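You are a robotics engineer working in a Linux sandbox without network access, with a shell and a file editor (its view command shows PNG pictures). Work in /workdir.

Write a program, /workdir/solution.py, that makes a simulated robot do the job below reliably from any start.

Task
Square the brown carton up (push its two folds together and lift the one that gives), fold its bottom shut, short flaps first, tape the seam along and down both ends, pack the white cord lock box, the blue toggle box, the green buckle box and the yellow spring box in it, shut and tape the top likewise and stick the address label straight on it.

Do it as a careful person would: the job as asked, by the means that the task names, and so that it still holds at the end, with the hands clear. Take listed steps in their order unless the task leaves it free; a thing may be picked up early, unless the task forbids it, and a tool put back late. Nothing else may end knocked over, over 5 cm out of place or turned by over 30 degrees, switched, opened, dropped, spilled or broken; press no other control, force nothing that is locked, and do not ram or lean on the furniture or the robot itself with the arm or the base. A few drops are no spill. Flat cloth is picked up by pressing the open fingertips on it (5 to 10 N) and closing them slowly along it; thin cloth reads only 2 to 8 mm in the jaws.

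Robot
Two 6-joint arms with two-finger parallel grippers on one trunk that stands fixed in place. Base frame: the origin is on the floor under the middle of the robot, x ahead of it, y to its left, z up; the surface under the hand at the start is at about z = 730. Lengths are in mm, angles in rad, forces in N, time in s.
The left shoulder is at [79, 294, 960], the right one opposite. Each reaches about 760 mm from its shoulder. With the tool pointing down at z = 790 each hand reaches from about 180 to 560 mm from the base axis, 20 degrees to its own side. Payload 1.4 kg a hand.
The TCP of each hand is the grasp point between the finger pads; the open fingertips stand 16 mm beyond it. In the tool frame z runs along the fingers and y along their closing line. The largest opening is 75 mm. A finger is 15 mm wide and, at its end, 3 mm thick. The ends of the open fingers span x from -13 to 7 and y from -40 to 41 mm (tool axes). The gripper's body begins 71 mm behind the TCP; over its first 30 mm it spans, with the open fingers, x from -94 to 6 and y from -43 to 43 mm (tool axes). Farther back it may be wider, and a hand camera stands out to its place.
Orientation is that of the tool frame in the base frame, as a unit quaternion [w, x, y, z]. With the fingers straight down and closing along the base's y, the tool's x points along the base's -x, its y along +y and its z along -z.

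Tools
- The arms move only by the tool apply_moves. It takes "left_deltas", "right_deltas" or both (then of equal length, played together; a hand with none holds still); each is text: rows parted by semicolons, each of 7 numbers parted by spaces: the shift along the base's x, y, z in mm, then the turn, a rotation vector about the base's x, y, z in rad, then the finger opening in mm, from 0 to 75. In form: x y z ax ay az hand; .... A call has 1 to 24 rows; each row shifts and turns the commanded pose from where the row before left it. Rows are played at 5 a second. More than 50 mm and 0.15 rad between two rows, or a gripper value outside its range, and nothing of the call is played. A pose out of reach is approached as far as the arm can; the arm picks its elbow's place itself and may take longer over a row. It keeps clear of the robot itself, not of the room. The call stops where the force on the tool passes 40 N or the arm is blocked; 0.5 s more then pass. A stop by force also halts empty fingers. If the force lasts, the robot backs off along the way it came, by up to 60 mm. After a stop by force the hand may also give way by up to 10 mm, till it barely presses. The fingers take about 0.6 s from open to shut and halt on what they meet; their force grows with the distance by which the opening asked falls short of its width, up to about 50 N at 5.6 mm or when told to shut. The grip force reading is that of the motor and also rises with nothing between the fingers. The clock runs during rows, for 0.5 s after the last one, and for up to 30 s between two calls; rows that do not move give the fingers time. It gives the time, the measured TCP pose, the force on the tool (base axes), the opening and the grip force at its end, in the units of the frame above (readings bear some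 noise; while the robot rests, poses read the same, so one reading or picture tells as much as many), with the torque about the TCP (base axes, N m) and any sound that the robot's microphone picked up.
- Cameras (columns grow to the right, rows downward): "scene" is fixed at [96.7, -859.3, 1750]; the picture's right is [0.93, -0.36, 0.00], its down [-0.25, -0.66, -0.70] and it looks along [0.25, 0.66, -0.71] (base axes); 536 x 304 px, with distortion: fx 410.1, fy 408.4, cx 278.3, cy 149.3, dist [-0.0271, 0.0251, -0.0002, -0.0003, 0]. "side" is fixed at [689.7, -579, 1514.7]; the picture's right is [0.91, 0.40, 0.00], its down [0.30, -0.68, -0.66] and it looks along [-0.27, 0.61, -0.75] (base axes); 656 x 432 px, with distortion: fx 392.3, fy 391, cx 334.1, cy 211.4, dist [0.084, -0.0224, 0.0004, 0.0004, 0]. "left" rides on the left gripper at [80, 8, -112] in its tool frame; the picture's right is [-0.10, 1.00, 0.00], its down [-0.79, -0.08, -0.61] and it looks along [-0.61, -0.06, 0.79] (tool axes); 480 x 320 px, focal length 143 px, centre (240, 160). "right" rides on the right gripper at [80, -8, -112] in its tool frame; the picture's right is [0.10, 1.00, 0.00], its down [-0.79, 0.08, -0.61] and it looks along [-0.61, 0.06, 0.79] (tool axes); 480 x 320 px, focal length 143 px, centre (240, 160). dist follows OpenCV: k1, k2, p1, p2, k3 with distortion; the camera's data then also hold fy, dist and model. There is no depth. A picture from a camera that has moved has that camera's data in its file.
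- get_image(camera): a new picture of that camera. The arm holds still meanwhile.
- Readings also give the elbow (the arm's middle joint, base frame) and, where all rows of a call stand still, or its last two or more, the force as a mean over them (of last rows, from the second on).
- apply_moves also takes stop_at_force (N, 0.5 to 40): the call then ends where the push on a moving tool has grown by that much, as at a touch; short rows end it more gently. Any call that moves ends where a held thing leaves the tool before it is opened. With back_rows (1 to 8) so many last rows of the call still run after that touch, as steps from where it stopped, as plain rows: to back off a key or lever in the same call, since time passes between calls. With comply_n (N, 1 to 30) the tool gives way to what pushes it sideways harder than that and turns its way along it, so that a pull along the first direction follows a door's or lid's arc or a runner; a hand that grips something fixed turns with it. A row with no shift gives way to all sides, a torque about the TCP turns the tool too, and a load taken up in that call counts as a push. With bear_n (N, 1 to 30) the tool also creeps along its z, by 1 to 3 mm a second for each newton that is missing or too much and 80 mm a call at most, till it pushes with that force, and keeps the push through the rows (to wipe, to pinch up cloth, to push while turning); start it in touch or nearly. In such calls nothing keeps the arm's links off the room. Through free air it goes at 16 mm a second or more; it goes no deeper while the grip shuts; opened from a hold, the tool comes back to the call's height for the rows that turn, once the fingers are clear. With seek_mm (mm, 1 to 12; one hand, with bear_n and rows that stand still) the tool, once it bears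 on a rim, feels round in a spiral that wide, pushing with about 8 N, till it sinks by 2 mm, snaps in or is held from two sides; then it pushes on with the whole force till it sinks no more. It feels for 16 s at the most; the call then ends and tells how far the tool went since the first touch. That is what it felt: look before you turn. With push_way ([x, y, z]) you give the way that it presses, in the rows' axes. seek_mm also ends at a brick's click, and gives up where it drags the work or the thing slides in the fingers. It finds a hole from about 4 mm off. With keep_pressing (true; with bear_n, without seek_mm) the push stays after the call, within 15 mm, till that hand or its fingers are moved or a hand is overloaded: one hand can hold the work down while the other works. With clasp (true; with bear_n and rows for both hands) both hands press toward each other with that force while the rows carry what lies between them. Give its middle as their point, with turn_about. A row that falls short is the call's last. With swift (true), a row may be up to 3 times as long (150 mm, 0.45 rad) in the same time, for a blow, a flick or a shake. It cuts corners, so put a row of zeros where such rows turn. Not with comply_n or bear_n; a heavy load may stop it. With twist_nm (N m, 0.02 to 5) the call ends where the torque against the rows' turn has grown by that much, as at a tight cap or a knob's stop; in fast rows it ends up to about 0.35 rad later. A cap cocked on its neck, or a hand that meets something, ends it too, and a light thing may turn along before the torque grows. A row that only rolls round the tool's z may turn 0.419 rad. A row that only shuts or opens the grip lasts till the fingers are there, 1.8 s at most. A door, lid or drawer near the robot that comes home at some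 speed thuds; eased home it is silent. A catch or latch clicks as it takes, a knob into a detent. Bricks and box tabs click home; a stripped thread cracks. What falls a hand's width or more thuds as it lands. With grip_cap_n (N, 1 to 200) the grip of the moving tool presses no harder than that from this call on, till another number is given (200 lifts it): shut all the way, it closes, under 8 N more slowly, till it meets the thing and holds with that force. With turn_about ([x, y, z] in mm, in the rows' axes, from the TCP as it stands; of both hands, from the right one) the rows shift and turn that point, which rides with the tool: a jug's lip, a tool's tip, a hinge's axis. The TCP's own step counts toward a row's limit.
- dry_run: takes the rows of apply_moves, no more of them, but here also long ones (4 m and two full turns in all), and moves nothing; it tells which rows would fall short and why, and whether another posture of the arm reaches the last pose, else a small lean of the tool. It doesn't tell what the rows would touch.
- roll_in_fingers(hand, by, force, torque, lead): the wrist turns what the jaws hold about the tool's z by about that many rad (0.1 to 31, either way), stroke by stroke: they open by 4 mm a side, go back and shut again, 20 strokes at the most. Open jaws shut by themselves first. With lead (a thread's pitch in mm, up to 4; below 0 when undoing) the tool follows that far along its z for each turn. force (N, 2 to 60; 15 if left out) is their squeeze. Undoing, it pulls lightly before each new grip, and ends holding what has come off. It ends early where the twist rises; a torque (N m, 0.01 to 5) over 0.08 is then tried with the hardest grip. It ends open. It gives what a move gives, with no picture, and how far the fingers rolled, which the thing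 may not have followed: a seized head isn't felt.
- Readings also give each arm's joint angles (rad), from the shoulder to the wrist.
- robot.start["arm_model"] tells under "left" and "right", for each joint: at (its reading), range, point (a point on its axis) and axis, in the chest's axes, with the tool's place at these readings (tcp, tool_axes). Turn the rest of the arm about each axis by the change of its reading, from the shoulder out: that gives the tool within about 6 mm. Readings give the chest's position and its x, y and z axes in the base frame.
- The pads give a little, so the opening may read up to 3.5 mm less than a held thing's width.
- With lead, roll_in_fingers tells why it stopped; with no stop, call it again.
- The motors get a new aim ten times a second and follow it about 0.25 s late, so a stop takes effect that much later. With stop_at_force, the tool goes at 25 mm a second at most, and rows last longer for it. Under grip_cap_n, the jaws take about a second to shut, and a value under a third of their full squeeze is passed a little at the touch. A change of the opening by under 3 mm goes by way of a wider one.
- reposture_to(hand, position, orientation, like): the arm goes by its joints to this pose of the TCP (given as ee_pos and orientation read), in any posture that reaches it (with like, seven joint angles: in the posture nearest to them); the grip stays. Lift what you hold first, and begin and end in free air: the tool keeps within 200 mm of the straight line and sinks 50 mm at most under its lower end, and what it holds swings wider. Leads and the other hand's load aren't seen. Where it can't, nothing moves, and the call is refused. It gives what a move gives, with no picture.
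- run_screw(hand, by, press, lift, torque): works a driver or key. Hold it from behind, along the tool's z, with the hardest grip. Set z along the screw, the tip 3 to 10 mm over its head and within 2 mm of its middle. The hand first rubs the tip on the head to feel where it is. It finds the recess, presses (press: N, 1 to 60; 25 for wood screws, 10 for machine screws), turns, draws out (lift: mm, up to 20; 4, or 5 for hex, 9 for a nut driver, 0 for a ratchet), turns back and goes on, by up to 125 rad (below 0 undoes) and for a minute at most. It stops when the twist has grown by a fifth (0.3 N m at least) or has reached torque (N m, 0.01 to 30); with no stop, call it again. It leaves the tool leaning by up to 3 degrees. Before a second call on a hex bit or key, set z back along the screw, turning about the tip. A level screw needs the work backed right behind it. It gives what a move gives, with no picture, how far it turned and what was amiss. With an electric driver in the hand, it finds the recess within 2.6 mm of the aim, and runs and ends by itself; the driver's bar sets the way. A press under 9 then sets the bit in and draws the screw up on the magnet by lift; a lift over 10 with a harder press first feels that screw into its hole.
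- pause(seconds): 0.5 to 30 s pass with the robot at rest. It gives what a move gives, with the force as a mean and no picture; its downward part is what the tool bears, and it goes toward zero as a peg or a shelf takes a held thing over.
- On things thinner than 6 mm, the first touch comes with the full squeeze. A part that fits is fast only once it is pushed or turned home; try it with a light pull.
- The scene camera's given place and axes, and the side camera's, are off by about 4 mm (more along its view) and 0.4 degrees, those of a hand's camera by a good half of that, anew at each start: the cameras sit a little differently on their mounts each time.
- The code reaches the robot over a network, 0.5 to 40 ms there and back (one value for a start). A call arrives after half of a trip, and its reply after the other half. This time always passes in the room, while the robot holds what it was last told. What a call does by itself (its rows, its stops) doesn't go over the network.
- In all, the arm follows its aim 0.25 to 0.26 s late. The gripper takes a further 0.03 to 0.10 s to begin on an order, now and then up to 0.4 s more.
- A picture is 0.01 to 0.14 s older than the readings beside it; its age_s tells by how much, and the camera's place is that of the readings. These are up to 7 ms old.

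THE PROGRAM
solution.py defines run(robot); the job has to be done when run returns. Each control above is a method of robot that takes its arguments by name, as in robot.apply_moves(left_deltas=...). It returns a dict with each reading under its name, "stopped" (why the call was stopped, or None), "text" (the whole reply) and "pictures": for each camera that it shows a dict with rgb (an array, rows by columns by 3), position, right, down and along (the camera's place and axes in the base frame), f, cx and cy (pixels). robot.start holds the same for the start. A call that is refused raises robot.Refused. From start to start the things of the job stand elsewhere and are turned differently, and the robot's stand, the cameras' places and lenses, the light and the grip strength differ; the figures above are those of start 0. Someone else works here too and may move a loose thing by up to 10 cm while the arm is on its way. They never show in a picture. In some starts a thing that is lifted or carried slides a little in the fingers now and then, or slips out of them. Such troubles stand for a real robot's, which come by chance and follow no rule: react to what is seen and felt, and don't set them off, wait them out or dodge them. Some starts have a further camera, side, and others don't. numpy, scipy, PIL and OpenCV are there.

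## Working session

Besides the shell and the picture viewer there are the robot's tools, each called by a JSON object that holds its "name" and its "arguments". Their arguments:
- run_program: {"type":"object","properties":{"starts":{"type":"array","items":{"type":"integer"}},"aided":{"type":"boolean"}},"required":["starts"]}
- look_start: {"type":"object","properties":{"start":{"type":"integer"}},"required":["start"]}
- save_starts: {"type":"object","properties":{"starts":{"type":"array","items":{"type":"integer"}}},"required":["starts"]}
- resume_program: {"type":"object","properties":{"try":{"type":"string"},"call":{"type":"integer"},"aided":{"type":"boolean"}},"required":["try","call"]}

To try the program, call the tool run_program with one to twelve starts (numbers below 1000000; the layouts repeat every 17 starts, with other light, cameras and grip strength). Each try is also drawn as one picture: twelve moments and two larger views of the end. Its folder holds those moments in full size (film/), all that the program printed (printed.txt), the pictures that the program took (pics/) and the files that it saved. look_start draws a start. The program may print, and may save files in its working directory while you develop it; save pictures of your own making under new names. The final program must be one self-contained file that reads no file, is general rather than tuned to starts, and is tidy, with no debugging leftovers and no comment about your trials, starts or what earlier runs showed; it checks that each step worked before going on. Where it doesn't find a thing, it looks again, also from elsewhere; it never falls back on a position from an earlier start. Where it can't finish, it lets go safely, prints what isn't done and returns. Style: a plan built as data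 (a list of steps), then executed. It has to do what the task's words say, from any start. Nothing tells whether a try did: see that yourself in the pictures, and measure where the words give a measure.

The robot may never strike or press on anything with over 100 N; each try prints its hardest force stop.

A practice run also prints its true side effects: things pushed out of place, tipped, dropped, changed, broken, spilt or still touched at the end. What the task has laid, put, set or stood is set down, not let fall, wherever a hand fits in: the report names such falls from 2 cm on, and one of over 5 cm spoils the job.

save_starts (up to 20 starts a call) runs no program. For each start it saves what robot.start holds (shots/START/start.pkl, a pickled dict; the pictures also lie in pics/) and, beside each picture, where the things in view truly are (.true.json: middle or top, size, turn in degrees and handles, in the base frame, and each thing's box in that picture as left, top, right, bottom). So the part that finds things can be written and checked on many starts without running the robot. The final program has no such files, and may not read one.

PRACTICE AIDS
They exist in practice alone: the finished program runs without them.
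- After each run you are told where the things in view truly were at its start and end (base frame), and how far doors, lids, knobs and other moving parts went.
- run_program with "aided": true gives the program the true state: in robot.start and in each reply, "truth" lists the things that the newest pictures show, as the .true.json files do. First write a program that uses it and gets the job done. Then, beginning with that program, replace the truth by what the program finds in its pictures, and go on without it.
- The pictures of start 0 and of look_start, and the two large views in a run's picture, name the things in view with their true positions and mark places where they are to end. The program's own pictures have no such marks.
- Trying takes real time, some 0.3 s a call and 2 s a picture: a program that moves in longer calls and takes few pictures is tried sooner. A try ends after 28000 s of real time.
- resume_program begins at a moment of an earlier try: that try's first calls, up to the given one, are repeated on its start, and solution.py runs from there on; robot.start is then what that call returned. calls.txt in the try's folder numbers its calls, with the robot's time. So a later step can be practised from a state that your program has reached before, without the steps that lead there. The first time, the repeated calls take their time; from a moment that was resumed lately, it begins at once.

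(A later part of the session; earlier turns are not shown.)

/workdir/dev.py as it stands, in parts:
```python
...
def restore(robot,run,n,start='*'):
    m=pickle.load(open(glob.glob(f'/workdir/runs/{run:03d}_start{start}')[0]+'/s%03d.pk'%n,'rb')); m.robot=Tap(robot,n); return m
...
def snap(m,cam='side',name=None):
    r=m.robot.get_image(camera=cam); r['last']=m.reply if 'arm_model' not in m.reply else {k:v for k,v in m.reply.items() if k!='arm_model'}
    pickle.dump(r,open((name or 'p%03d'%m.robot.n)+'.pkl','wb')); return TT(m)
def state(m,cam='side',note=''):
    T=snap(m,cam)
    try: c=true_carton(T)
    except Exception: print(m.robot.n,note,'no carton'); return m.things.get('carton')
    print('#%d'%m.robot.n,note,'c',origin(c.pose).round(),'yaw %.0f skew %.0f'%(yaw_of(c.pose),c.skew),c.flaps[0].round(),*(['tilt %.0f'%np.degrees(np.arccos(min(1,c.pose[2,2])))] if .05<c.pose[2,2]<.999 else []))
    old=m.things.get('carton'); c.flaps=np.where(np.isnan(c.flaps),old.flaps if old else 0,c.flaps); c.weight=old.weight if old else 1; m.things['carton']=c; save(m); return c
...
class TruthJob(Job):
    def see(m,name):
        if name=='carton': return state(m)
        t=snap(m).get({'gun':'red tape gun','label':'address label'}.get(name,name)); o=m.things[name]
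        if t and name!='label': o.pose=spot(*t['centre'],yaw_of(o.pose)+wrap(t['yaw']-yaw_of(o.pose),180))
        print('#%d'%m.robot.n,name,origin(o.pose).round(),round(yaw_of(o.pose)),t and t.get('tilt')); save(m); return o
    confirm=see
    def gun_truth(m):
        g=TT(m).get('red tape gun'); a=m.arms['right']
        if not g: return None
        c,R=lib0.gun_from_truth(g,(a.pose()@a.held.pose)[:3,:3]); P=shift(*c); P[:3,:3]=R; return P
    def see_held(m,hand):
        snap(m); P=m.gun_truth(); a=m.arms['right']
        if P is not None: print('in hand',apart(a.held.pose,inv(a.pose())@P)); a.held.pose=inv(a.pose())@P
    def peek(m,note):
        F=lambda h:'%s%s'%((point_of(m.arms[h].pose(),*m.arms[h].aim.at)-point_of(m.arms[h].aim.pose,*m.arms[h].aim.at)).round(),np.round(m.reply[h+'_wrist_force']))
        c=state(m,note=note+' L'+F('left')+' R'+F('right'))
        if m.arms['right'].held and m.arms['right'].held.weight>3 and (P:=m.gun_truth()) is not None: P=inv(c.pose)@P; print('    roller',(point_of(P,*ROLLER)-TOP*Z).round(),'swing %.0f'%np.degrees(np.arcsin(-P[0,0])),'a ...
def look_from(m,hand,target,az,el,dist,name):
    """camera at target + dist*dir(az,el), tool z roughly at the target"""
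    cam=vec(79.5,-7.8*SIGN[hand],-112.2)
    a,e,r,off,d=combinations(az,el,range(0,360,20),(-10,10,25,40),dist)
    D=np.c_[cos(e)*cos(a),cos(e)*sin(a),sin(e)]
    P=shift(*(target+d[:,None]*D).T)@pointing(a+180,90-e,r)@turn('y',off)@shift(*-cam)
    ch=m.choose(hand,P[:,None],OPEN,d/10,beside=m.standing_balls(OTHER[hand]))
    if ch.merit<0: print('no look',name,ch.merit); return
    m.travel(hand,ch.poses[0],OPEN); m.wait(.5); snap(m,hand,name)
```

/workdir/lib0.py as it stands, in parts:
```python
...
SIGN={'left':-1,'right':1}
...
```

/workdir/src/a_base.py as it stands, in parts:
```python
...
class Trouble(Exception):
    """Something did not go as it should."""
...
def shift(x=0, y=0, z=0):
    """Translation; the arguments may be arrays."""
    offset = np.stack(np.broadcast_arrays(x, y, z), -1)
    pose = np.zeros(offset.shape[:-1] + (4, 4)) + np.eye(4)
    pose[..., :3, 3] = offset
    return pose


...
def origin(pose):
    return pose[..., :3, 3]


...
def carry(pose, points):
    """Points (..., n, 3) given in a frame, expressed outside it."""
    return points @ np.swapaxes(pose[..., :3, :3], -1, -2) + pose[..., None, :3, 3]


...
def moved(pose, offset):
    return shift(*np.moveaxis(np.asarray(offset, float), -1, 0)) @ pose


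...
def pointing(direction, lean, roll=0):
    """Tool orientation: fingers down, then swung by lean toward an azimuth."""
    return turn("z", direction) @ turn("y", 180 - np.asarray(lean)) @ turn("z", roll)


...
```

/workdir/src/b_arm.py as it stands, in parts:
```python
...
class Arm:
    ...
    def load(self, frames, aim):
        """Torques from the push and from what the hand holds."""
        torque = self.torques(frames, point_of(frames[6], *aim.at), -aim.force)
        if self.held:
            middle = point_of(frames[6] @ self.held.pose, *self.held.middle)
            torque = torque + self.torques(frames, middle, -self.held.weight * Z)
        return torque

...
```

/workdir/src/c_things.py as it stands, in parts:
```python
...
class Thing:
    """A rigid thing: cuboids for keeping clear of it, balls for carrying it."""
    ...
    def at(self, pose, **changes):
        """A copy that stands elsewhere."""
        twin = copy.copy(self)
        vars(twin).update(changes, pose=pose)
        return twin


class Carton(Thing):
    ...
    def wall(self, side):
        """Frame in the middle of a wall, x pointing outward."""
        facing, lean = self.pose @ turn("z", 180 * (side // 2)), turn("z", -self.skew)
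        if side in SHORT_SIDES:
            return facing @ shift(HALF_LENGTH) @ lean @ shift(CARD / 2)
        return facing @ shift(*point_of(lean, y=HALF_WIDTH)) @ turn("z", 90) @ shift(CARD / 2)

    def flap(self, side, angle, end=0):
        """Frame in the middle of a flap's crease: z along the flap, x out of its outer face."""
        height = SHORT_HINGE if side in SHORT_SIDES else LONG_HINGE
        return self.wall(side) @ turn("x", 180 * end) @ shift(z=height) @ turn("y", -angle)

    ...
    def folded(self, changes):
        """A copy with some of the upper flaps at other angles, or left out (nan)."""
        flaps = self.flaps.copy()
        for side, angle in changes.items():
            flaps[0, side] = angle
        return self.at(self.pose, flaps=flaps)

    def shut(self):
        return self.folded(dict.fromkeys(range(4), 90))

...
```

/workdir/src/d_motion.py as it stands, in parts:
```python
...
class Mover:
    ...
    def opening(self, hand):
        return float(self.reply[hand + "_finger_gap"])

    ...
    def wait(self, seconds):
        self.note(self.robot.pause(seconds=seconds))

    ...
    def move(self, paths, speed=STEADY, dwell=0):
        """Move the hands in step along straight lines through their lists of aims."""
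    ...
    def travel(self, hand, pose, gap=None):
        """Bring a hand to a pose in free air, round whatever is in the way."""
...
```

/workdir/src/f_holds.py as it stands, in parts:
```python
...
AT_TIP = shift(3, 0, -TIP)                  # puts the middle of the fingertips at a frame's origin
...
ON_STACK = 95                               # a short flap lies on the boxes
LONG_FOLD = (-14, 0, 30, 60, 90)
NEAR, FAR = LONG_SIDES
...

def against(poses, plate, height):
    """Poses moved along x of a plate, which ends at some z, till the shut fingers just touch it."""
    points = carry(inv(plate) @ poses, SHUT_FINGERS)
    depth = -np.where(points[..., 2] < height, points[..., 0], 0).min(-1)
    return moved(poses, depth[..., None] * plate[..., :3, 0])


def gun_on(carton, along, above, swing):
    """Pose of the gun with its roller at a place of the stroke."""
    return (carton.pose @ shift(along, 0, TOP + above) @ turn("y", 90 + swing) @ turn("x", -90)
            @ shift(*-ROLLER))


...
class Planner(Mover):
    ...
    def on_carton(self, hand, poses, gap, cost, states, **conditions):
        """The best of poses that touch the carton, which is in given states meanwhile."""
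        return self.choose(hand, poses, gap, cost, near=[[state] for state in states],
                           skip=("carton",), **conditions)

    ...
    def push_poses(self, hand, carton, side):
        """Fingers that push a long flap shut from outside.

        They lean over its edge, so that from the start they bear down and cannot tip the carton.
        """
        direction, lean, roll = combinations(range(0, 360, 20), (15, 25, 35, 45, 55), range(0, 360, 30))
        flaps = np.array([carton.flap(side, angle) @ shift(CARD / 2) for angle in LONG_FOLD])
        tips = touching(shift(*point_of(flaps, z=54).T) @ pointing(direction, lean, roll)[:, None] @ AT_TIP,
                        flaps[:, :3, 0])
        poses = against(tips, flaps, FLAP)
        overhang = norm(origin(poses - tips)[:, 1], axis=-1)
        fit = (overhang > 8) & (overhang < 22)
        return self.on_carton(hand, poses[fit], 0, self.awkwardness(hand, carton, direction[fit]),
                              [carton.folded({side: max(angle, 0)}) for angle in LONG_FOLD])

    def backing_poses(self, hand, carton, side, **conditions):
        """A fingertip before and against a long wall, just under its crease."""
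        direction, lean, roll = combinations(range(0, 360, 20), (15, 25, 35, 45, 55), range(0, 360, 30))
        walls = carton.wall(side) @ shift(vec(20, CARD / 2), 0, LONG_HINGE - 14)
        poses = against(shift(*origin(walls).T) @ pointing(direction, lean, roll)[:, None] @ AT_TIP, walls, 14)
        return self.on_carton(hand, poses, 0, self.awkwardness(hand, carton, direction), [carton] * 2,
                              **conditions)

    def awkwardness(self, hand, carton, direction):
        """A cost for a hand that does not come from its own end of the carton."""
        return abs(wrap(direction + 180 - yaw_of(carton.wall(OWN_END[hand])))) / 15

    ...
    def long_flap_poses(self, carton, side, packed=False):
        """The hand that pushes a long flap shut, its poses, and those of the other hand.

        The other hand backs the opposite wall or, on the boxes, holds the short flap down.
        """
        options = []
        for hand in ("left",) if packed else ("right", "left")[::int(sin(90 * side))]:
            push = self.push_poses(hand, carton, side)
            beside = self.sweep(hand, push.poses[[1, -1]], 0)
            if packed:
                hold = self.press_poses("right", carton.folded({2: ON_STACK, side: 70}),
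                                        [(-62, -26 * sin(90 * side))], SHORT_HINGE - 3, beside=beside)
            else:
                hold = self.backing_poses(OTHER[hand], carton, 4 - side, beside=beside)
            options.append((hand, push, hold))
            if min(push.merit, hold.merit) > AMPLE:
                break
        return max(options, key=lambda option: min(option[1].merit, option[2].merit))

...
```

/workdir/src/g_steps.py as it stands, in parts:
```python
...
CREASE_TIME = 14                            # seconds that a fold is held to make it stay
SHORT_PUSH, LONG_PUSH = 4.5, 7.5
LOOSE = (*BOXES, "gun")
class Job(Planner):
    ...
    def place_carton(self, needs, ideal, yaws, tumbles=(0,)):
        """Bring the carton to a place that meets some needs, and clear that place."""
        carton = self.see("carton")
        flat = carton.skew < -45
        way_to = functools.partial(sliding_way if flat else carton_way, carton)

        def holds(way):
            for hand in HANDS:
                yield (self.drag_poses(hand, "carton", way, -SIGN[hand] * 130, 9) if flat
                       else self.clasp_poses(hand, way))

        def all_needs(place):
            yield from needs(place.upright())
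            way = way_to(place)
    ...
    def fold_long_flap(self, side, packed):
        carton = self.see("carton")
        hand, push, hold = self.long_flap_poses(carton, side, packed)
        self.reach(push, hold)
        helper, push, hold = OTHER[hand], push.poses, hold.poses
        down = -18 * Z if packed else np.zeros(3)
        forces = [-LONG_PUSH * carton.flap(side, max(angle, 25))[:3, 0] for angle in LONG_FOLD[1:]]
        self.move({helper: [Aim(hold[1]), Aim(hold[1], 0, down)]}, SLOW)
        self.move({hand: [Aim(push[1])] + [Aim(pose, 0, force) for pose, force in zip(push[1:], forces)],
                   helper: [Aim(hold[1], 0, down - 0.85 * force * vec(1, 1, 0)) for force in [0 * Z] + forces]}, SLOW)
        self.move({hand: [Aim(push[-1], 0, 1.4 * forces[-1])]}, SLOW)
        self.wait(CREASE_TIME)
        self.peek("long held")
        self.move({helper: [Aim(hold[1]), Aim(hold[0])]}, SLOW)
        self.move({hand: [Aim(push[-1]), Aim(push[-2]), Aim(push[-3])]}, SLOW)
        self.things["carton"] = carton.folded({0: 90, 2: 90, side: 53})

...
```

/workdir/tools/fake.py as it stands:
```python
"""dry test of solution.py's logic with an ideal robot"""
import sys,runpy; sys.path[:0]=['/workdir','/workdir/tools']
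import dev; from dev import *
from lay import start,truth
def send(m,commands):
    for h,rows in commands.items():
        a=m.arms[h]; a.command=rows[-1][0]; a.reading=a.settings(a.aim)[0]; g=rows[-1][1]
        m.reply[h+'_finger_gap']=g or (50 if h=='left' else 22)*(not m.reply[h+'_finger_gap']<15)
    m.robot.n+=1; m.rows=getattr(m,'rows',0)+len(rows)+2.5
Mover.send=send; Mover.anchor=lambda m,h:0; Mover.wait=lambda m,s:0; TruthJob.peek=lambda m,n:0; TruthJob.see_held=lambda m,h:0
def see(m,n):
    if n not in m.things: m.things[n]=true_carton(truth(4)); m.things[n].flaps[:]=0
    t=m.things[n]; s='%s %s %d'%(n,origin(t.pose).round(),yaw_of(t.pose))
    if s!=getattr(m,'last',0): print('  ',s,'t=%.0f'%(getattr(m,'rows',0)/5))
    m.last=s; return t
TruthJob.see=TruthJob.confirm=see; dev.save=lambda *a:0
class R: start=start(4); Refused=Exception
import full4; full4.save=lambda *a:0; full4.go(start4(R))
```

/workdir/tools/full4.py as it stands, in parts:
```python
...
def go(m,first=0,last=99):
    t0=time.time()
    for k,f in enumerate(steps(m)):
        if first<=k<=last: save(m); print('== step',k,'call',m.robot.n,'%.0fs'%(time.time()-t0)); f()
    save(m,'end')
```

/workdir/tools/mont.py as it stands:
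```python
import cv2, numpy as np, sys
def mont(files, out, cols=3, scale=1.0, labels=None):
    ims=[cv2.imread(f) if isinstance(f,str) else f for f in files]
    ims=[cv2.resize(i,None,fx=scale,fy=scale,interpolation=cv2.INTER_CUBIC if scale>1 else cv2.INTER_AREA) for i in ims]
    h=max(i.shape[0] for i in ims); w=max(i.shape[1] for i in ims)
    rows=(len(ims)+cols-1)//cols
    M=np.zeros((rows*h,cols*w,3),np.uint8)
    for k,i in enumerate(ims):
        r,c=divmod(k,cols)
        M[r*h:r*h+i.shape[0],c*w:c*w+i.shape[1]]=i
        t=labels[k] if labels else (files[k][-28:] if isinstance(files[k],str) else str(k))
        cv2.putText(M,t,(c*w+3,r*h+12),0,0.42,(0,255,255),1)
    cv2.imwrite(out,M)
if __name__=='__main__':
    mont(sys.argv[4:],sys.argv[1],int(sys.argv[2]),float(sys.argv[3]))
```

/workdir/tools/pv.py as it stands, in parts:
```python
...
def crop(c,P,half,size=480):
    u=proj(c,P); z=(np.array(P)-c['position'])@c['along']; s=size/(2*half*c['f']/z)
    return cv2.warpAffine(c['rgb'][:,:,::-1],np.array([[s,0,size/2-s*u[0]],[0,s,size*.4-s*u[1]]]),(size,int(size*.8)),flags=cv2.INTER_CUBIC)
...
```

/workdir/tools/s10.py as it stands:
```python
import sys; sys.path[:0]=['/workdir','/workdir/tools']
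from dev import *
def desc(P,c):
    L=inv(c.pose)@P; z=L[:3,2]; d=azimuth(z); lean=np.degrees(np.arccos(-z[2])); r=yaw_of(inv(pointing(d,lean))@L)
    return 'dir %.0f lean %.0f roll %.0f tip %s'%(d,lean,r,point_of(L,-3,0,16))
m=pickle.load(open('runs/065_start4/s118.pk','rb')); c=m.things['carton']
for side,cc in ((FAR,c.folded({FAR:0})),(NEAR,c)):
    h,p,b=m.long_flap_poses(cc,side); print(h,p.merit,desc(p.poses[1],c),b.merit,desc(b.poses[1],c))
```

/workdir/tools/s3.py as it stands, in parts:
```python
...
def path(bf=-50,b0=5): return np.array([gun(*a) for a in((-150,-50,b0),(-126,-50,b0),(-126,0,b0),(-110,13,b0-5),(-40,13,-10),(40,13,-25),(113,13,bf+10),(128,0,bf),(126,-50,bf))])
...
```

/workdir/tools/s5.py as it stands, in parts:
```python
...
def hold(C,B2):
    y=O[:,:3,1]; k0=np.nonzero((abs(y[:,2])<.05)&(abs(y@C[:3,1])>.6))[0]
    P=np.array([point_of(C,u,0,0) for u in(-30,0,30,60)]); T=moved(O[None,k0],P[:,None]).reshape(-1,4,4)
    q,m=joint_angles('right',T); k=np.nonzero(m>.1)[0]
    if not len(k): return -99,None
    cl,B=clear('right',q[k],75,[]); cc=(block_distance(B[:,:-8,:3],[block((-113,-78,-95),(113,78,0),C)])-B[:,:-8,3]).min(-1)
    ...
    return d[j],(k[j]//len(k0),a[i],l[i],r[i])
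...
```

{"name": "resume_program", "arguments": {"try": "065_start4", "call": 117, "aided": true}}

```text
start 4: the program crashed; ended at 460 s after 99 calls; force stops 0; side effects: none; picture: runs/066_start4/film.png
truly, at the start (base frame, mm): white cord lock box middle [525.0, 378.0, 748.0], turned 149.0 degrees; brown carton inside top [408.0, 23.0, 808.0], turned -90.0 degrees; blue toggle box middle [325.0, 371.0, 748.0], turned -108.0 degrees; green buckle box middle [616.0, 167.0, 748.0], turned -173.0 degrees; yellow spring box middle [493.0, 209.0, 748.0], turned 143.0 degrees; address label middle [643.0, -357.0, 805.0], turned -90.0 degrees; brown carton back bottom flap middle [364.0, -127.0, 741.0], turned to 0.0 degrees (shut 90.0, open 0.0); brown carton left bottom flap middle [368.0, 58.0, 738.0], turned to 0.0 degrees (shut 90.0, open 0.0); brown carton front bottom flap middle [364.0, 23.0, 732.0], turned to 0.0 degrees (shut 90.0, open 0.0); brown carton right bottom flap middle [368.0, -162.0, 734.0], turned to -0.0 degrees (shut 90.0, open 0.0); brown carton left wall middle [448.0, 58.0, 738.0], turned to 2.0 degrees (shut 90.0, open 0.0); brown carton back wall middle [448.0, -127.0, 741.0], turned to 178.0 degrees (shut 90.0, open 0.0); brown carton right wall middle [448.0, -162.0, 734.0], turned to 2.0 degrees (shut 90.0, open 0.0); brown carton left top flap middle [528.0, 58.0, 738.0], turned to 0.0 degrees (shut 90.0, open 0.0); brown carton front top flap middle [532.0, 23.0, 732.0], turned to 0.0 degrees (shut 90.0, open 0.0); brown carton back top flap middle [532.0, -127.0, 741.0], turned to 0.0 degrees (shut 90.0, open 0.0)
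truly, at the end (base frame, mm): brown carton middle [417.0, -17.0, 885.0], turned -92.0 degrees; white cord lock box middle [525.0, 378.0, 748.0], turned 149.0 degrees; brown carton inside top [456.0, -18.0, 809.0], turned -92.0 degrees; blue toggle box middle [325.0, 371.0, 748.0], turned -108.0 degrees; green buckle box middle [420.0, 308.0, 748.0], turned 180.0 degrees; yellow spring box middle [543.0, 232.0, 748.0], turned 178.0 degrees; address label middle [643.0, -357.0, 805.0], turned -90.0 degrees; brown carton left wall middle [419.0, 91.0, 808.0], turned to 87.4 degrees (shut 90.0, open 0.0); brown carton right wall middle [413.0, -132.0, 808.0], turned to 87.4 degrees (shut 90.0, open 0.0); brown carton right bottom flap middle [450.0, -96.0, 807.0], turned to 99.0 degrees (shut 90.0, open 0.0); brown carton left bottom flap middle [454.0, 53.0, 810.0], turned to 99.1 degrees (shut 90.0, open 0.0); brown carton left top flap middle [340.0, 93.0, 808.0], turned to 1.1 degrees (shut 90.0, open 0.0); brown carton right top flap middle [334.0, -130.0, 809.0], turned to -0.0 degrees (shut 90.0, open 0.0); brown carton back bottom flap middle [485.0, -26.0, 762.0], turned to 52.3 degrees (shut 90.0, open 0.0); brown carton back wall middle [416.0, -24.0, 732.0], turned to 92.6 degrees (shut 90.0, open 0.0); brown carton front bottom flap middle [498.0, -19.0, 873.0], turned to 18.5 degrees (shut 90.0, open 0.0)
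truly, parts that move: brown carton back bottom flap turns from 90 (shut) to 0 (open) degrees: 0 at the start, 0 to 90.7 on the way, 52.3 at the end; brown carton left bottom flap turns from 90 (shut) to 0 (open) degrees: 0 at the start, 0 to 164.2 on the way, 99.1 at the end; brown carton front bottom flap turns from 90 (shut) to 0 (open) degrees: 0 at the start, -0.3 to 44.8 on the way, 18.5 at the end; brown carton right bottom flap turns from 90 (shut) to 0 (open) degrees: -0 at the start, -0 to 163.6 on the way, 99 at the end; brown carton left wall turns from 90 (shut) to 0 (open) degrees: 2 at the start, 2 to 135 on the way, 87.4 at the end; brown carton back wall turns from 90 (shut) to 0 (open) degrees: 178 at the start, 45 to 178 on the way, 92.6 at the end; brown carton right wall turns from 90 (shut) to 0 (open) degrees: 2 at the start, 2 to 135 on the way, 87.4 at the end; brown carton left top flap turns from 90 (shut) to 0 (open) degrees: 0 at the start, 0 to 1.3 on the way, 1.1 at the end
7.  759.] 75 0
#156 gun [ 361. -477.  759.] 75 0
== step 10 call 163 193s
#164  c [438. -29. 851.] yaw 141 skew 3 [100.  24.  nan  52.]
#169  c [436. -31. 851.] yaw 143 skew 2 [100.  15.  99.  91.]
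in hand (np.float64(7.698670774496167), np.float64(1.0447504024657206))
#177 tacked L[ -4.  12. -10.][-0. -1. 24.] R[-3.  2.  1.][ 2. -0.  2.] c [437. -31. 851.] yaw 143 skew 2 [100.  14.  99.  91.]
    roller [-30.   2.  12.] swing 4 axis [ 0. 57. -0.]
#185 stroke L[-3. -2. -3.][ 0. -1. 20.] R[ 8. -5. 13.][-3.  3. -2.] c [439. -36. 851.] yaw 143 skew -2 [100.  18.  99.  91.]
    roller [120.  -3.   5.] swing 48 axis [ 2. 57. -2.]
#187 stroke L[-3. -2. -3.][-0. -0. 22.] R[ 3. -6.  3.][-3.  4. -3.] c [440. -37. 851.] yaw 143 skew -2 [100.  18.  99.  90.]
    roller [127.   2. -48.] swing 49 axis [ 1. 57. -1.]
#189 stroke L[-3. -2. -3.][ 0.  0. 21.] R[-1. -2.  0.][-4.  3. -4.] c [440. -37. 851.] yaw 143 skew -2 [100.  18.  99.  90.]
    roller [131.  -2. -50.] swing 34 axis [ 1. 57. -1.]
#191 stroke L[-3. -2. -3.][ 1.  0. 21.] R[ 1. -1.  2.][ 0. -2. -4.] c [440. -37. 851.] yaw 143 skew -2 [100.  18.  99.  90.]
    roller [152.  -3. -34.] swing 38 axis [ 1. 57. -1.]
== step 11 call 200 368s
#201  c [439. -40. 851.] yaw 144 skew -1 [100.  nan  nan  53.]
#205  c [439. -41. 851.] yaw 144 skew -1 [100.  18.  99.  53.]
== step 12 call 208 410s
#209  c [430. -20. 851.] yaw 100 skew 2 [100.  18.  99.  53.]
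#212  c [430. -20. 851.] yaw 100 skew 2 [100.  18.  99.  53.]
== step 13 call 215 430s
#216  c [416. -21. 808.] yaw 88 skew -3 [ 1. nan -0. nan]
Traceback (most recent call last):
  File "solution.py", line 5, in run
    go(restore(robot,65,117),7)
    ~~^^^^^^^^^^^^^^^^^^^^^^^^^
  File "/workdir/tools/full4.py", line 30, in go
    if first<=k<=last: save(m); print('== step',k,'call',m.robot.n,'%.0fs'%(time.time()-t0)); f()
                                                                                              ~^^
  File "/workdir/tools/full4.py", line 21, in <lambda>
    lambda:m.place_carton(PK,(410,60,90),range(75,121,15),(90,)),
           ~~~~~~~~~~~~~~^^^^^^^^^^^^^^^^^^^^^^^^^^^^^^^^^^^^^^^
  File "/workdir/src/g_steps.py", line 147, in place_carton
    raise Trouble("no place to work on the carton")
core.Trouble: no place to work on the carton
```

```bash
cd /workdir; sed -n 1,6p runs/066_start4/printed.txt | cut -c1-160; n=$(grep "long held" runs/066_start4/printed.txt | cut -d' ' -f1 | tr -d '#'); python tools/pv.py 66 2 560 200 452,-47,900 $n $((n+3)); sed -n 118,130p runs/066_start4/calls.txt | cut -c1-150
```

```text
== step 7 call 117 0s
#118  c [451. -47. 851.] yaw 94 skew 3 [100.  -0. 100.  53.]
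#127 long held L[15.  7. -2.][ 2.  1. -4.] R[-35.  -5.   8.][-5. -1. 15.] c [463. -48. 851.] yaw 103 skew 3 [100.  44. 100.  53.]
== step 8 call 129 78s
#130  c [478. -43. 851.] yaw 107 skew 3 [100.  24. 100.  52.]
#134  c [472. -41. 851.] yaw 109 skew 2 [100.  24.  99.  52.]
118 215.1 s get_image
119 221.4 s apply_moves
120 224.7 s apply_moves
121 230.3 s apply_moves
122 231.0 s apply_moves
123 232.3 s apply_moves
124 236.8 s apply_moves
125 237.7 s apply_moves
126 252.2 s pause
127 252.2 s get_image
128 253.6 s apply_moves
129 256.7 s apply_moves
130 256.7 s get_image
```

View /workdir/v/m.png

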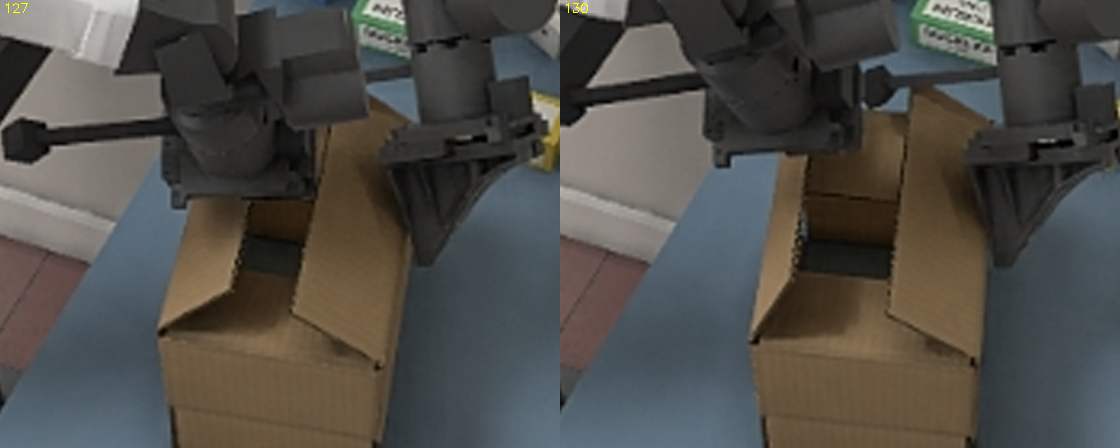

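```bash
cd /workdir; python - <<'EOF'
p='src/f_holds.py'; s=open(p).read()
old=s[s.index('def against('):s.index('def gun_on(')]
s=s.replace(old,'''def first_touch(poses, plate, height):
    """The point of the shut fingers that lies deepest in a plate, which faces x and ends at some z."""
    points = carry(inv(plate) @ poses, SHUT_FINGERS)
    deepest = np.where(points[..., 2] < height, points[..., 0], np.inf).argmin(-1)
    return np.take_along_axis(points, deepest[..., None, None], -2)[..., 0, :]


''')
s=s.replace('''        poses = against(tips, flaps, FLAP)
        overhang = norm(origin(poses - tips)[:, 1], axis=-1)
        fit = (overhang > 8) & (overhang < 22)
''','''        touch = first_touch(tips, flaps, FLAP)
        poses = moved(tips, -touch[..., :1] * flaps[:, :3, 0] - touch[:, 1:2, 1:2] / 2 * flaps[0, :3, 1])
        fit = abs(touch[:, 1, 0] + 15) < 7
''')
s=s.replace('''        walls = carton.wall(side) @ shift(vec(20, CARD / 2), 0, LONG_HINGE - 14)
        poses = against(shift(*origin(walls).T) @ pointing(direction, lean, roll)[:, None] @ AT_TIP, walls, 14)
''','''        wall = carton.wall(side) @ shift(CARD / 2, 0, LONG_HINGE - 14)
        tips = shift(*origin(wall)) @ pointing(direction, lean, roll) @ AT_TIP
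        offsets = vec(20, 0)[:, None] * X - first_touch(tips, wall, 14)[:, None] * vec(1, 1, 0)
        poses = moved(tips[:, None], offsets @ wall[:3, :3].T)
''')
s=s.replace("LONG_FOLD = (-14, 0, 30, 60, 90)","LONG_FOLD = (-14, 0, 15, 30, 45, 60, 75, 90)")
open(p,'w').write(s)
p='src/g_steps.py'; s=open(p).read()
old=s[s.index('        forces = [-LONG_PUSH'):s.index('        self.things["carton"] = carton.folded({0: 90, 2: 90, side: 53})')]
new='''        self.move({hand: [Aim(push[1])], helper: [Aim(hold[1]), Aim(hold[1], 0, down)]}, SLOW)
        strength = LONG_PUSH
        for pose, angle in zip(push[2:], LONG_FOLD[2:]):
            way = -carton.flap(side, max(angle, 25))[:3, 0]
            for _ in range(3):
                self.move({hand: [Aim(pose, 0, strength * way)],
                           helper: [Aim(hold[1], 0, down - strength * way * vec(1, 1, 0))]}, SLOW, dwell=1)
                behind = (self.lag(hand) - self.lag(helper) * vec(1, 1, 0)) @ way
                print("   ", angle, round(strength, 1), round(behind), self.lag(hand).round(), self.lag(helper).round())
                strength = np.clip(strength + behind / 7, LONG_PUSH - 2, 20)
                if behind < 8:
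                    break
        if behind > 20:
            self.peek("failed")
            raise Trouble("the long flap does not fold")
        self.move({hand: [Aim(push[-1], 0, (strength + 2) * way)]}, SLOW)
        self.wait(CREASE_TIME)
        self.peek("long held")
        self.move({helper: [Aim(hold[1]), Aim(hold[0])]}, SLOW)
        self.move({hand: [Aim(pose) for pose in push[:-6:-1]]}, SLOW)
'''
s=s.replace(old,new)
s=s.replace('''        carton = self.see("carton")
        self.see_held("right")''','''        carton = self.see("carton")
        if carton.flaps[0].min() < 80:
            raise Trouble("the flaps are not down")
        self.see_held("right")''')
open(p,'w').write(s)
EOF
python tools/s10.py;  python tools/fake.py 2>&1 | grep -v "^==" | tail -2
cat > tools/s11.py <<'EOF'
import sys; sys.path[:0]=['/workdir','/workdir/tools']
from dev import *
import full4
m=pickle.load(open('runs/066_start4/s216.pk','rb')); c=m.things['carton']; print(c.flaps,c.pose)
EOF
python tools/s11.py
```

```text
right 11.017598685876782 dir -34 lean 35 roll -60 tip [ -5.6 -99.2  99.5] 30.0 dir -154 lean 55 roll 60 tip [-1.6 86.3 31.5]
left 24.19348967075348 dir -174 lean 35 roll -60 tip [-1.6 97.1 99.5] 9.266127931962401 dir -34 lean 45 roll 60 tip [ 17.1 -97.3  31.5]
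   gun [ 360. -480.  759.] 75 t=765
   gun [ 476. -457.  759.] 0 t=784
[[ 1.1 18.3 -0.  53.4]
 [99.1 52.3 99.  18.5]] [[  0.    0.   -1.  416.4]
 [  1.   -0.    0.  -20.6]
 [ -0.   -1.   -0.  808.4]
 [  0.    0.    0.    1. ]]
```

```bash
cd /workdir; python - <<'EOF'
s=open('dev.py').read()
s=s.replace('''    def see(m,name):
        if name=='carton': return state(m)
''','''    def bundle(m,name,cams=('left','right','scene')):
        P={c:m.robot.get_image(camera=c)['pictures'][c] for c in cams}
        pickle.dump(dict(name=name,pics=P,truth=m.robot.truth,arms=m.arms,things=m.things,gaps={h:m.opening(h) for h in HANDS}),open('b%03d.pkl'%m.robot.n,'wb'))
    def see(m,name):
        if name in m.things and not any(a.aim.force.any() or a.held for a in m.arms.values()) and name not in BOXES:
            p=origin(m.things[name].pose)
            for h in HANDS if name=='carton' else ('right',):
                try: look_from(m,h,p,-SIGN[h]*vec(90,115,140,165),(50,62),(270,320),None)
                except Trouble as e: print('look',e)
        return m.confirm(name)
    def confirm(m,name):
        m.bundle(name,('left',) if name in BOXES else ('left','right','scene'))
        if name=='carton': return state(m)
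''').replace("    confirm=see\n","").replace("        snap(m); P=m.gun_truth()","        m.bundle('held',HANDS); P=m.gun_truth()")
s=s.replace("        c=state(m,note=note+","        if note in('tacked','in','long held'): m.bundle(note,HANDS)\n        c=state(m,note=note+")
s=s.replace("m.travel(hand,ch.poses[0],OPEN); m.wait(.5); snap(m,hand,name)","m.travel(hand,ch.poses[0],OPEN); m.wait(.5); name and snap(m,hand,name)")
open('dev.py','w').write(s)
EOF
cat solution.py
```

```text
import sys; sys.path.insert(0,'/workdir')
from dev import *
from full4 import go
def run(robot):
    go(restore(robot,65,117),7)
```

{"name": "resume_program", "arguments": {"try": "065_start4", "call": 117, "aided": true}}

```text
start 4: the program crashed; ended at 381 s after 106 calls; force stops 0; side effects: pk carton back bottom is still touched; pk gun is still touched; pk carton front bottom is still touched; picture: runs/067_start4/film.png
truly, at the start (base frame, mm): white cord lock box middle [525.0, 378.0, 748.0], turned 149.0 degrees; brown carton inside top [408.0, 23.0, 808.0], turned -90.0 degrees; blue toggle box middle [325.0, 371.0, 748.0], turned -108.0 degrees; green buckle box middle [616.0, 167.0, 748.0], turned -173.0 degrees; yellow spring box middle [493.0, 209.0, 748.0], turned 143.0 degrees; address label middle [643.0, -357.0, 805.0], turned -90.0 degrees; brown carton back bottom flap middle [364.0, -127.0, 741.0], turned to 0.0 degrees (shut 90.0, open 0.0); brown carton left bottom flap middle [368.0, 58.0, 738.0], turned to 0.0 degrees (shut 90.0, open 0.0); brown carton front bottom flap middle [364.0, 23.0, 732.0], turned to 0.0 degrees (shut 90.0, open 0.0); brown carton right bottom flap middle [368.0, -162.0, 734.0], turned to -0.0 degrees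 (shut 90.0, open 0.0); brown carton left wall middle [448.0, 58.0, 738.0], turned to 2.0 degrees (shut 90.0, open 0.0); brown carton back wall middle [448.0, -127.0, 741.0], turned to 178.0 degrees (shut 90.0, open 0.0); brown carton right wall middle [448.0, -162.0, 734.0], turned to 2.0 degrees (shut 90.0, open 0.0); brown carton left top flap middle [528.0, 58.0, 738.0], turned to 0.0 degrees (shut 90.0, open 0.0); brown carton front top flap middle [532.0, 23.0, 732.0], turned to 0.0 degrees (shut 90.0, open 0.0); brown carton back top flap middle [532.0, -127.0, 741.0], turned to 0.0 degrees (shut 90.0, open 0.0)
truly, at the end (base frame, mm): brown carton middle [385.0, -86.0, 851.0], turned -37.0 degrees; white cord lock box middle [525.0, 378.0, 748.0], turned 149.0 degrees; brown carton inside top [432.0, -25.0, 891.0], turned -37.0 degrees; blue toggle box middle [325.0, 371.0, 748.0], turned -108.0 degrees; green buckle box middle [420.0, 308.0, 748.0], turned 180.0 degrees; yellow spring box middle [543.0, 232.0, 748.0], turned 178.0 degrees; address label middle [643.0, -357.0, 805.0], turned -90.0 degrees; brown carton left bottom flap middle [375.0, 17.0, 887.0], turned to 99.6 degrees (shut 90.0, open 0.0); brown carton left wall middle [346.0, 41.0, 851.0], turned to 87.5 degrees (shut 90.0, open 0.0); red tape gun middle [603.0, -155.0, 990.0], turned 137.0 degrees; brown carton back bottom flap middle [460.0, 2.0, 897.0], turned to 90.6 degrees (shut 90.0, open 0.0); brown carton front bottom flap middle [392.0, -77.0, 934.0], turned to 16.6 degrees (shut 90.0, open 0.0); brown carton back wall middle [484.0, 32.0, 851.0], turned to 92.5 degrees (shut 90.0, open 0.0); brown carton left top flap middle [346.0, 41.0, 771.0], turned to 1.2 degrees (shut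 90.0, open 0.0); brown carton right bottom flap middle [494.0, -71.0, 887.0], turned to 99.3 degrees (shut 90.0, open 0.0); brown carton back top flap middle [482.0, 30.0, 768.0], turned to 2.8 degrees (shut 90.0, open 0.0)
truly, parts that move: brown carton back bottom flap turns from 90 (shut) to 0 (open) degrees: 0 at the start, 0 to 90.6 on the way, 90.6 at the end; brown carton left bottom flap turns from 90 (shut) to 0 (open) degrees: 0 at the start, 0 to 99.9 on the way, 99.6 at the end; brown carton front bottom flap turns from 90 (shut) to 0 (open) degrees: 0 at the start, -0.3 to 48.3 on the way, 16.6 at the end; brown carton right bottom flap turns from 90 (shut) to 0 (open) degrees: -0 at the start, -0 to 99.5 on the way, 99.3 at the end; brown carton left wall turns from 90 (shut) to 0 (open) degrees: 2 at the start, 2 to 92.5 on the way, 87.5 at the end; brown carton back wall turns from 90 (shut) to 0 (open) degrees: 178 at the start, 87.5 to 178 on the way, 92.5 at the end; brown carton right wall turns from 90 (shut) to 0 (open) degrees: 2 at the start, 2 to 92.5 on the way, 87.4 at the end; brown carton left top flap turns from 90 (shut) to 0 (open) degrees: 0 at the start, 0 to 1.2 on the way, 1.2 at the end
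== step 7 call 117 0s
#127  c [451. -46. 851.] yaw 94 skew 3 [100.  -0. 100.  53.]
    15 7.5 -13 [-6. -1.  7.] [ 5. -1. -1.]
    30 5.7 3 [9. 0. 3.] [ 4. -1. -0.]
    45 6.2 12 [15.  2. -1.] [-1. -1. -1.]
    45 8.0 12 [14.  2. -2.] [-1. -1. -1.]
    45 9.7 11 [14.  2. -1.] [-1. -0. -1.]
    60 11.3 18 [19.  4. -7.] [-4.  2.  2.]
    60 13.8 17 [18.  4. -7.] [-4.  2.  2.]
    60 16.3 18 [18.  5. -7.] [-5.  3.  2.]
    75 18.9 18 [32.  4. -7.] [-10.   3.   5.]
    75 20.0 16 [33.  3. -5.] [-11.   3.   4.]
    75 20.0 16 [33.  3. -4.] [-11.   3.   4.]
    90 20.0 2 [43.  1. -2.] [-21.   7.   6.]
#148 long held L[-45.   1.  -3.][-7. -1. 24.] R[22. -8. -6.][ 6.  1. -6.] c [457. -49. 851.] yaw 84 skew -2 [100.  48. 100.  52.]
== step 8 call 150 96s
#158  c [470. -47. 851.] yaw 81 skew 2 [100.  27.  99.  53.]
#166  c [470. -47. 851.] yaw 81 skew 2 [100.  27.  99.  53.]
== step 9 call 169 147s
#175 gun [ 476. -457.  759.] 0 0
#180 gun [ 476. -457.  759.] 0 0
#198 gun [ 361. -476.  759.] 75 0
#204 gun [ 361. -476.  759.] 75 0
== step 10 call 211 209s
#215  c [440. -26. 851.] yaw 140 skew 3 [100.  27.  nan  53.]
#223  c [434. -27. 851.] yaw 142 skew 2 [100.  17.  99.  91.]
Traceback (most recent call last):
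  File "solution.py", line 5, in run
    go(restore(robot,65,117),7)
    ~~^^^^^^^^^^^^^^^^^^^^^^^^^
  File "/workdir/tools/full4.py", line 30, in go
    if first<=k<=last: save(m); print('== step',k,'call',m.robot.n,'%.0fs'%(time.time()-t0)); f()
                                                                                              ~^^
  File "/workdir/src/g_steps.py", line 319, in tape
    raise Trouble("the flaps are not down")
core.Trouble: the flaps are not down
```

```bash
cd /workdir; ls runs/067_start4/b*.pkl; python - <<'EOF'
import sys; sys.path[:0]=['/workdir','/workdir/tools']
from dev import *
from pv import *
b=load(67,'b147'); ims=[crop(load(67,148)['pictures']['side'],[452,-47,900],170,600)]
for h in HANDS: ims.append(cv2.resize(b['pics'][h]['rgb'][40:280,90:390,::-1],(600,480),interpolation=cv2.INTER_CUBIC))
mont(ims,'v/m.png',3,.85,['side','l','r'])
EOF
```

```text
runs/067_start4/b126.pkl
runs/067_start4/b147.pkl
runs/067_start4/b157.pkl
runs/067_start4/b165.pkl
runs/067_start4/b174.pkl
runs/067_start4/b179.pkl
runs/067_start4/b197.pkl
runs/067_start4/b203.pkl
runs/067_start4/b214.pkl
runs/067_start4/b222.pkl
```

View /workdir/v/m.png

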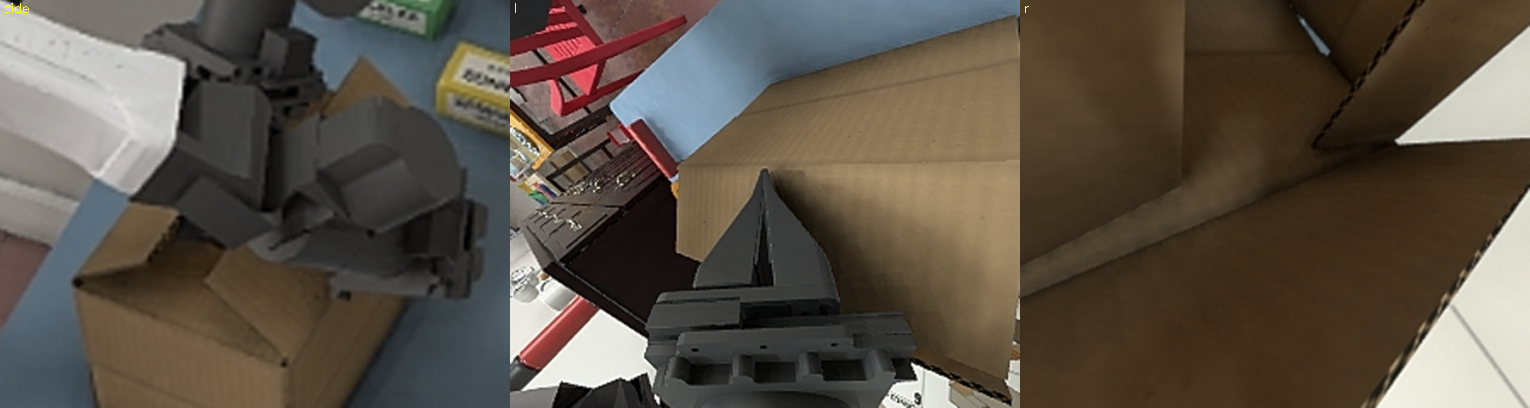

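```bash
cd /workdir; python - <<'EOF'
p='src/f_holds.py'; s=open(p).read()
s=s.replace('''        fit = abs(touch[:, 1, 0] + 15) < 7
        return self.on_carton(hand, poses[fit], 0, self.awkwardness(hand, carton, direction[fit]),
''','''        cost = self.awkwardness(hand, carton, direction) + abs(touch[:, 1, 0] + 12) / 2
        return self.on_carton(hand, poses, 0, cost,
''')
s=s.replace("They lean over its edge, so that from the start they bear down and cannot tip the carton.","Best they lean over its edge: then they bear down from the start and do not tip the carton.")
s=s.replace('''self.awkwardness(hand, carton, direction), [carton] * 2,
                              **conditions)''','''self.awkwardness(hand, carton, direction),
                              [carton.folding(4 - side)] * 2, **conditions)''')
s=s.replace("carton.folded({2: ON_STACK, side: 70})","carton.folded({2: ON_STACK}).folding(side)")
open(p,'w').write(s)
p='src/c_things.py'; s=open(p).read()
s=s.replace('''    def shut(self):''','''    def folding(self, side):
        """The carton with all the space that a flap sweeps as it is shut."""
        blocks = [b for angle in (0, 30, 60, 90) for b in self.at(np.eye(4)).folded({side: angle}).blocks()]
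        return Thing(self.pose, list({pose.tobytes(): (pose, half) for pose, half in blocks}.values()))

    def shut(self):''')
open(p,'w').write(s)
p='src/g_steps.py'; s=open(p).read()
s=s.replace("LONG_PUSH - 2, 20)","LONG_PUSH - 1, LONG_PUSH + 5)").replace("        if behind > 20:\n","        if norm(self.lag(hand) - self.lag(helper)) > 30:\n").replace("SHORT_PUSH, LONG_PUSH = 4.5, 7.5","SHORT_PUSH, LONG_PUSH = 4.5, 7")
open(p,'w').write(s)
EOF
python tools/s10.py;  python tools/fake.py 2>&1 | grep -v "^==\|^    " | tail -22
```

```text
left 15.94461987472414 dir -154 lean 55 roll -0 tip [ -20.1 -111.8   99.5] 30.0 dir -34 lean 45 roll -60 tip [ 9.7 85.3 31.5]
left 24.19348967075348 dir -174 lean 35 roll -60 tip [-1.6 97.1 99.5] 0.7686338470968621 dir -14 lean 55 roll 90 tip [ 37.  -98.   31.5]
   carton [448.  23. 809.] 89 t=111
   carton [380. -50. 852.] 100 t=130
   gun [ 476. -457.  759.] 0 t=210
   gun [ 360. -480.  759.] 75 t=232
   carton [440. -25. 852.] 140 t=249
   carton [430. -20. 852.] 89 t=361
   carton [420. -20. 809.] 90 t=376
   carton [440. 105. 777.] 90 t=394
   white cord lock box [525. 378. 748.] -31 t=394
   carton [440. 105. 777.] 90 t=423
   blue toggle box [325. 371. 748.] 72 t=423
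   carton [440. 105. 777.] 90 t=449
   green buckle box [420. 310. 748.] 0 t=449
   carton [440. 105. 777.] 90 t=471
   yellow spring box [600. 265. 748.] 0 t=471
   carton [440. 105. 777.] 90 t=497
   gun [ 360. -480.  759.] 75 t=577
   carton [470.   5. 777.] 132 t=593
   carton [450.   0. 777.] 90 t=701
   label [ 643. -357.  805.] 0 t=701
   gun [ 360. -480.  759.] 75 t=754
   gun [ 476. -457.  759.] 0 t=774
```

```bash
cd /workdir; cat > solution.py <<'EOF'
import sys; sys.path.insert(0,'/workdir')
from dev import *
from full4 import go
def run(robot):
    m=restore(robot,65,117)
    m.place_carton(lambda c:m.long_flap_poses(c,NEAR)[1:],(400,-50,100),range(70,131,15))
    go(m,7)
EOF
```

```text
(no output)
```

{"name": "resume_program", "arguments": {"try": "065_start4", "call": 117, "aided": true}}

```text
start 4: the program crashed; ended at 826 s after 359 calls; force stops 0; side effects: pk carton right top is still touched; picture: runs/068_start4/film.png
truly, at the start (base frame, mm): white cord lock box middle [525.0, 378.0, 748.0], turned 149.0 degrees; brown carton inside top [408.0, 23.0, 808.0], turned -90.0 degrees; blue toggle box middle [325.0, 371.0, 748.0], turned -108.0 degrees; green buckle box middle [616.0, 167.0, 748.0], turned -173.0 degrees; yellow spring box middle [493.0, 209.0, 748.0], turned 143.0 degrees; address label middle [643.0, -357.0, 805.0], turned -90.0 degrees; brown carton back bottom flap middle [364.0, -127.0, 741.0], turned to 0.0 degrees (shut 90.0, open 0.0); brown carton left bottom flap middle [368.0, 58.0, 738.0], turned to 0.0 degrees (shut 90.0, open 0.0); brown carton front bottom flap middle [364.0, 23.0, 732.0], turned to 0.0 degrees (shut 90.0, open 0.0); brown carton right bottom flap middle [368.0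, -162.0, 734.0], turned to -0.0 degrees (shut 90.0, open 0.0); brown carton left wall middle [448.0, 58.0, 738.0], turned to 2.0 degrees (shut 90.0, open 0.0); brown carton back wall middle [448.0, -127.0, 741.0], turned to 178.0 degrees (shut 90.0, open 0.0); brown carton right wall middle [448.0, -162.0, 734.0], turned to 2.0 degrees (shut 90.0, open 0.0); brown carton left top flap middle [528.0, 58.0, 738.0], turned to 0.0 degrees (shut 90.0, open 0.0); brown carton front top flap middle [532.0, 23.0, 732.0], turned to 0.0 degrees (shut 90.0, open 0.0); brown carton back top flap middle [532.0, -127.0, 741.0], turned to 0.0 degrees (shut 90.0, open 0.0)
truly, at the end (base frame, mm): brown carton middle [507.0, 93.0, 777.0], turned -90.0 degrees; white cord lock box middle [415.0, 37.0, 755.0], turned 178.0 degrees; green buckle box middle [430.0, 30.0, 791.0], turned 176.0 degrees; yellow spring box middle [418.0, 97.0, 788.0], turned -179.0 degrees; address label middle [643.0, -357.0, 805.0], turned -90.0 degrees; brown carton right top flap middle [428.0, 17.0, 817.0], turned to 92.8 degrees (shut 90.0, open 0.0); brown carton front top flap middle [507.0, 93.0, 861.0], turned to 0.3 degrees (shut 90.0, open 0.0); brown carton right wall middle [430.0, -21.0, 777.0], turned to 87.4 degrees (shut 90.0, open 0.0); brown carton back top flap middle [354.0, 88.0, 861.0], turned to 0.2 degrees (shut 90.0, open 0.0); brown carton back wall middle [354.0, 88.0, 777.0], turned to 92.6 degrees (shut 90.0, open 0.0); brown carton right bottom flap middle [428.0, 17.0, 736.0], turned to 89.8 degrees (shut 90.0, open 0.0); brown carton left top flap middle [432.0, 165.0, 813.0], turned to 99.9 degrees (shut 90.0, open 0.0); brown carton front bottom flap middle [469.0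, 93.0, 732.0], turned to 90.2 degrees (shut 90.0, open 0.0); brown carton left bottom flap middle [432.0, 164.0, 737.0], turned to 91.6 degrees (shut 90.0, open 0.0); carton leaflet middle [827.0, 48.0, 863.0], turned -90.0 degrees
truly, parts that move: brown carton back bottom flap turns from 90 (shut) to 0 (open) degrees: 0 at the start, 0 to 90.6 on the way, 90.3 at the end; brown carton left bottom flap turns from 90 (shut) to 0 (open) degrees: 0 at the start, 0 to 99.9 on the way, 91.6 at the end; brown carton front bottom flap turns from 90 (shut) to 0 (open) degrees: 0 at the start, -0.3 to 90.6 on the way, 90.2 at the end; brown carton right bottom flap turns from 90 (shut) to 0 (open) degrees: -0 at the start, -0 to 99.5 on the way, 89.8 at the end; brown carton left wall turns from 90 (shut) to 0 (open) degrees: 2 at the start, 2 to 87.4 on the way, 87.4 at the end; brown carton back wall turns from 90 (shut) to 0 (open) degrees: 178 at the start, 92.6 to 178 on the way, 92.6 at the end; brown carton right wall turns from 90 (shut) to 0 (open) degrees: 2 at the start, 2 to 87.4 on the way, 87.4 at the end; brown carton left top flap turns from 90 (shut) to 0 (open) degrees: 0 at the start, 0 to 164 on the way, 99.9 at the end
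 10
#393 green buckle box [420. 308. 748.] 0 None
#397 green buckle box [420. 308. 748.] 0 0
#408 in L[ 2. -3.  3.][ 0. -0. -0.] R[-2. -0. -1.][ 1.  0. -0.] c [430.  97. 795.] yaw 92 skew -3 [1. 1. 0. 1.] tilt 10
== step 17 call 410 723s
#418  c [430.  97. 795.] yaw 92 skew -3 [1. 1. 0. 1.] tilt 10
#420 yellow spring box [543. 232. 748.] -2 0
#423 yellow spring box [543. 232. 748.] -2 0
#437 yellow spring box [358. 305. 748.] 0 0
#440 yellow spring box [358. 305. 748.] 0 0
#449 in L[-1.  1.  1.][-1.  1.  0.] R[3. 1. 1.][-2.  0.  1.] c [431.  91. 777.] yaw 90 skew -3 [1. 1. 0. 1.]
== step 18 call 451 811s
#459  c [431.  91. 777.] yaw 90 skew -3 [1. 1. 0. 1.]
#464 short held L[-1.  6.  0.][ 0. -4.  3.] R[ 1. -0. -5.][-0.  1.  7.] c [431.  91. 777.] yaw 90 skew -3 [164.   0.  96.   0.]
== step 19 call 465 878s
#473  c [431.  91. 777.] yaw 90 skew -3 [100.   0.  57.   0.]
  !! 476 stopped in row 15 (right hand): the arm was blocked; the commanded pose is now the measured one
Traceback (most recent call last):
  File "solution.py", line 7, in run
    go(m,7)
    ~~^^^^^
  File "/workdir/tools/full4.py", line 30, in go
    if first<=k<=last: save(m); print('== step',k,'call',m.robot.n,'%.0fs'%(time.time()-t0)); f()
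                                                                                              ~^^
  File "/workdir/tools/full4.py", line 23, in <lambda>
    lambda:m.fold_short_flaps(True),lambda:m.fold_long_flap(FAR,True),lambda:m.fold_long_flap(NEAR,False),
                                           ~~~~~~~~~~~~~~~~^^^^^^^^^^
  File "/workdir/src/g_steps.py", line 274, in fold_long_flap
    self.move({hand: [Aim(push[1])], helper: [Aim(hold[1]), Aim(hold[1], 0, down)]}, SLOW)
    ~~~~~~~~~^^^^^^^^^^^^^^^^^^^^^^^^^^^^^^^^^^^^^^^^^^^^^^^^^^^^^^^^^^^^^^^^^^^^^^^^^^^^^
  File "/workdir/src/d_motion.py", line 96, in move
    self.send({hand: rows + rows[-1:] * dwell for hand, rows in commands.items()})
    ~~~~~~~~~^^^^^^^^^^^^^^^^^^^^^^^^^^^^^^^^^^^^^^^^^^^^^^^^^^^^^^^^^^^^^^^^^^^^^
  File "/workdir/src/d_motion.py", line 77, in send
    raise Trouble(f"the arm stopped ({self.reply['stopped'] or 'out of reach'})")
core.Trouble: the arm stopped (stopped in row 15 (right hand): the arm was blocked; the commanded pose is now the measured one)
```

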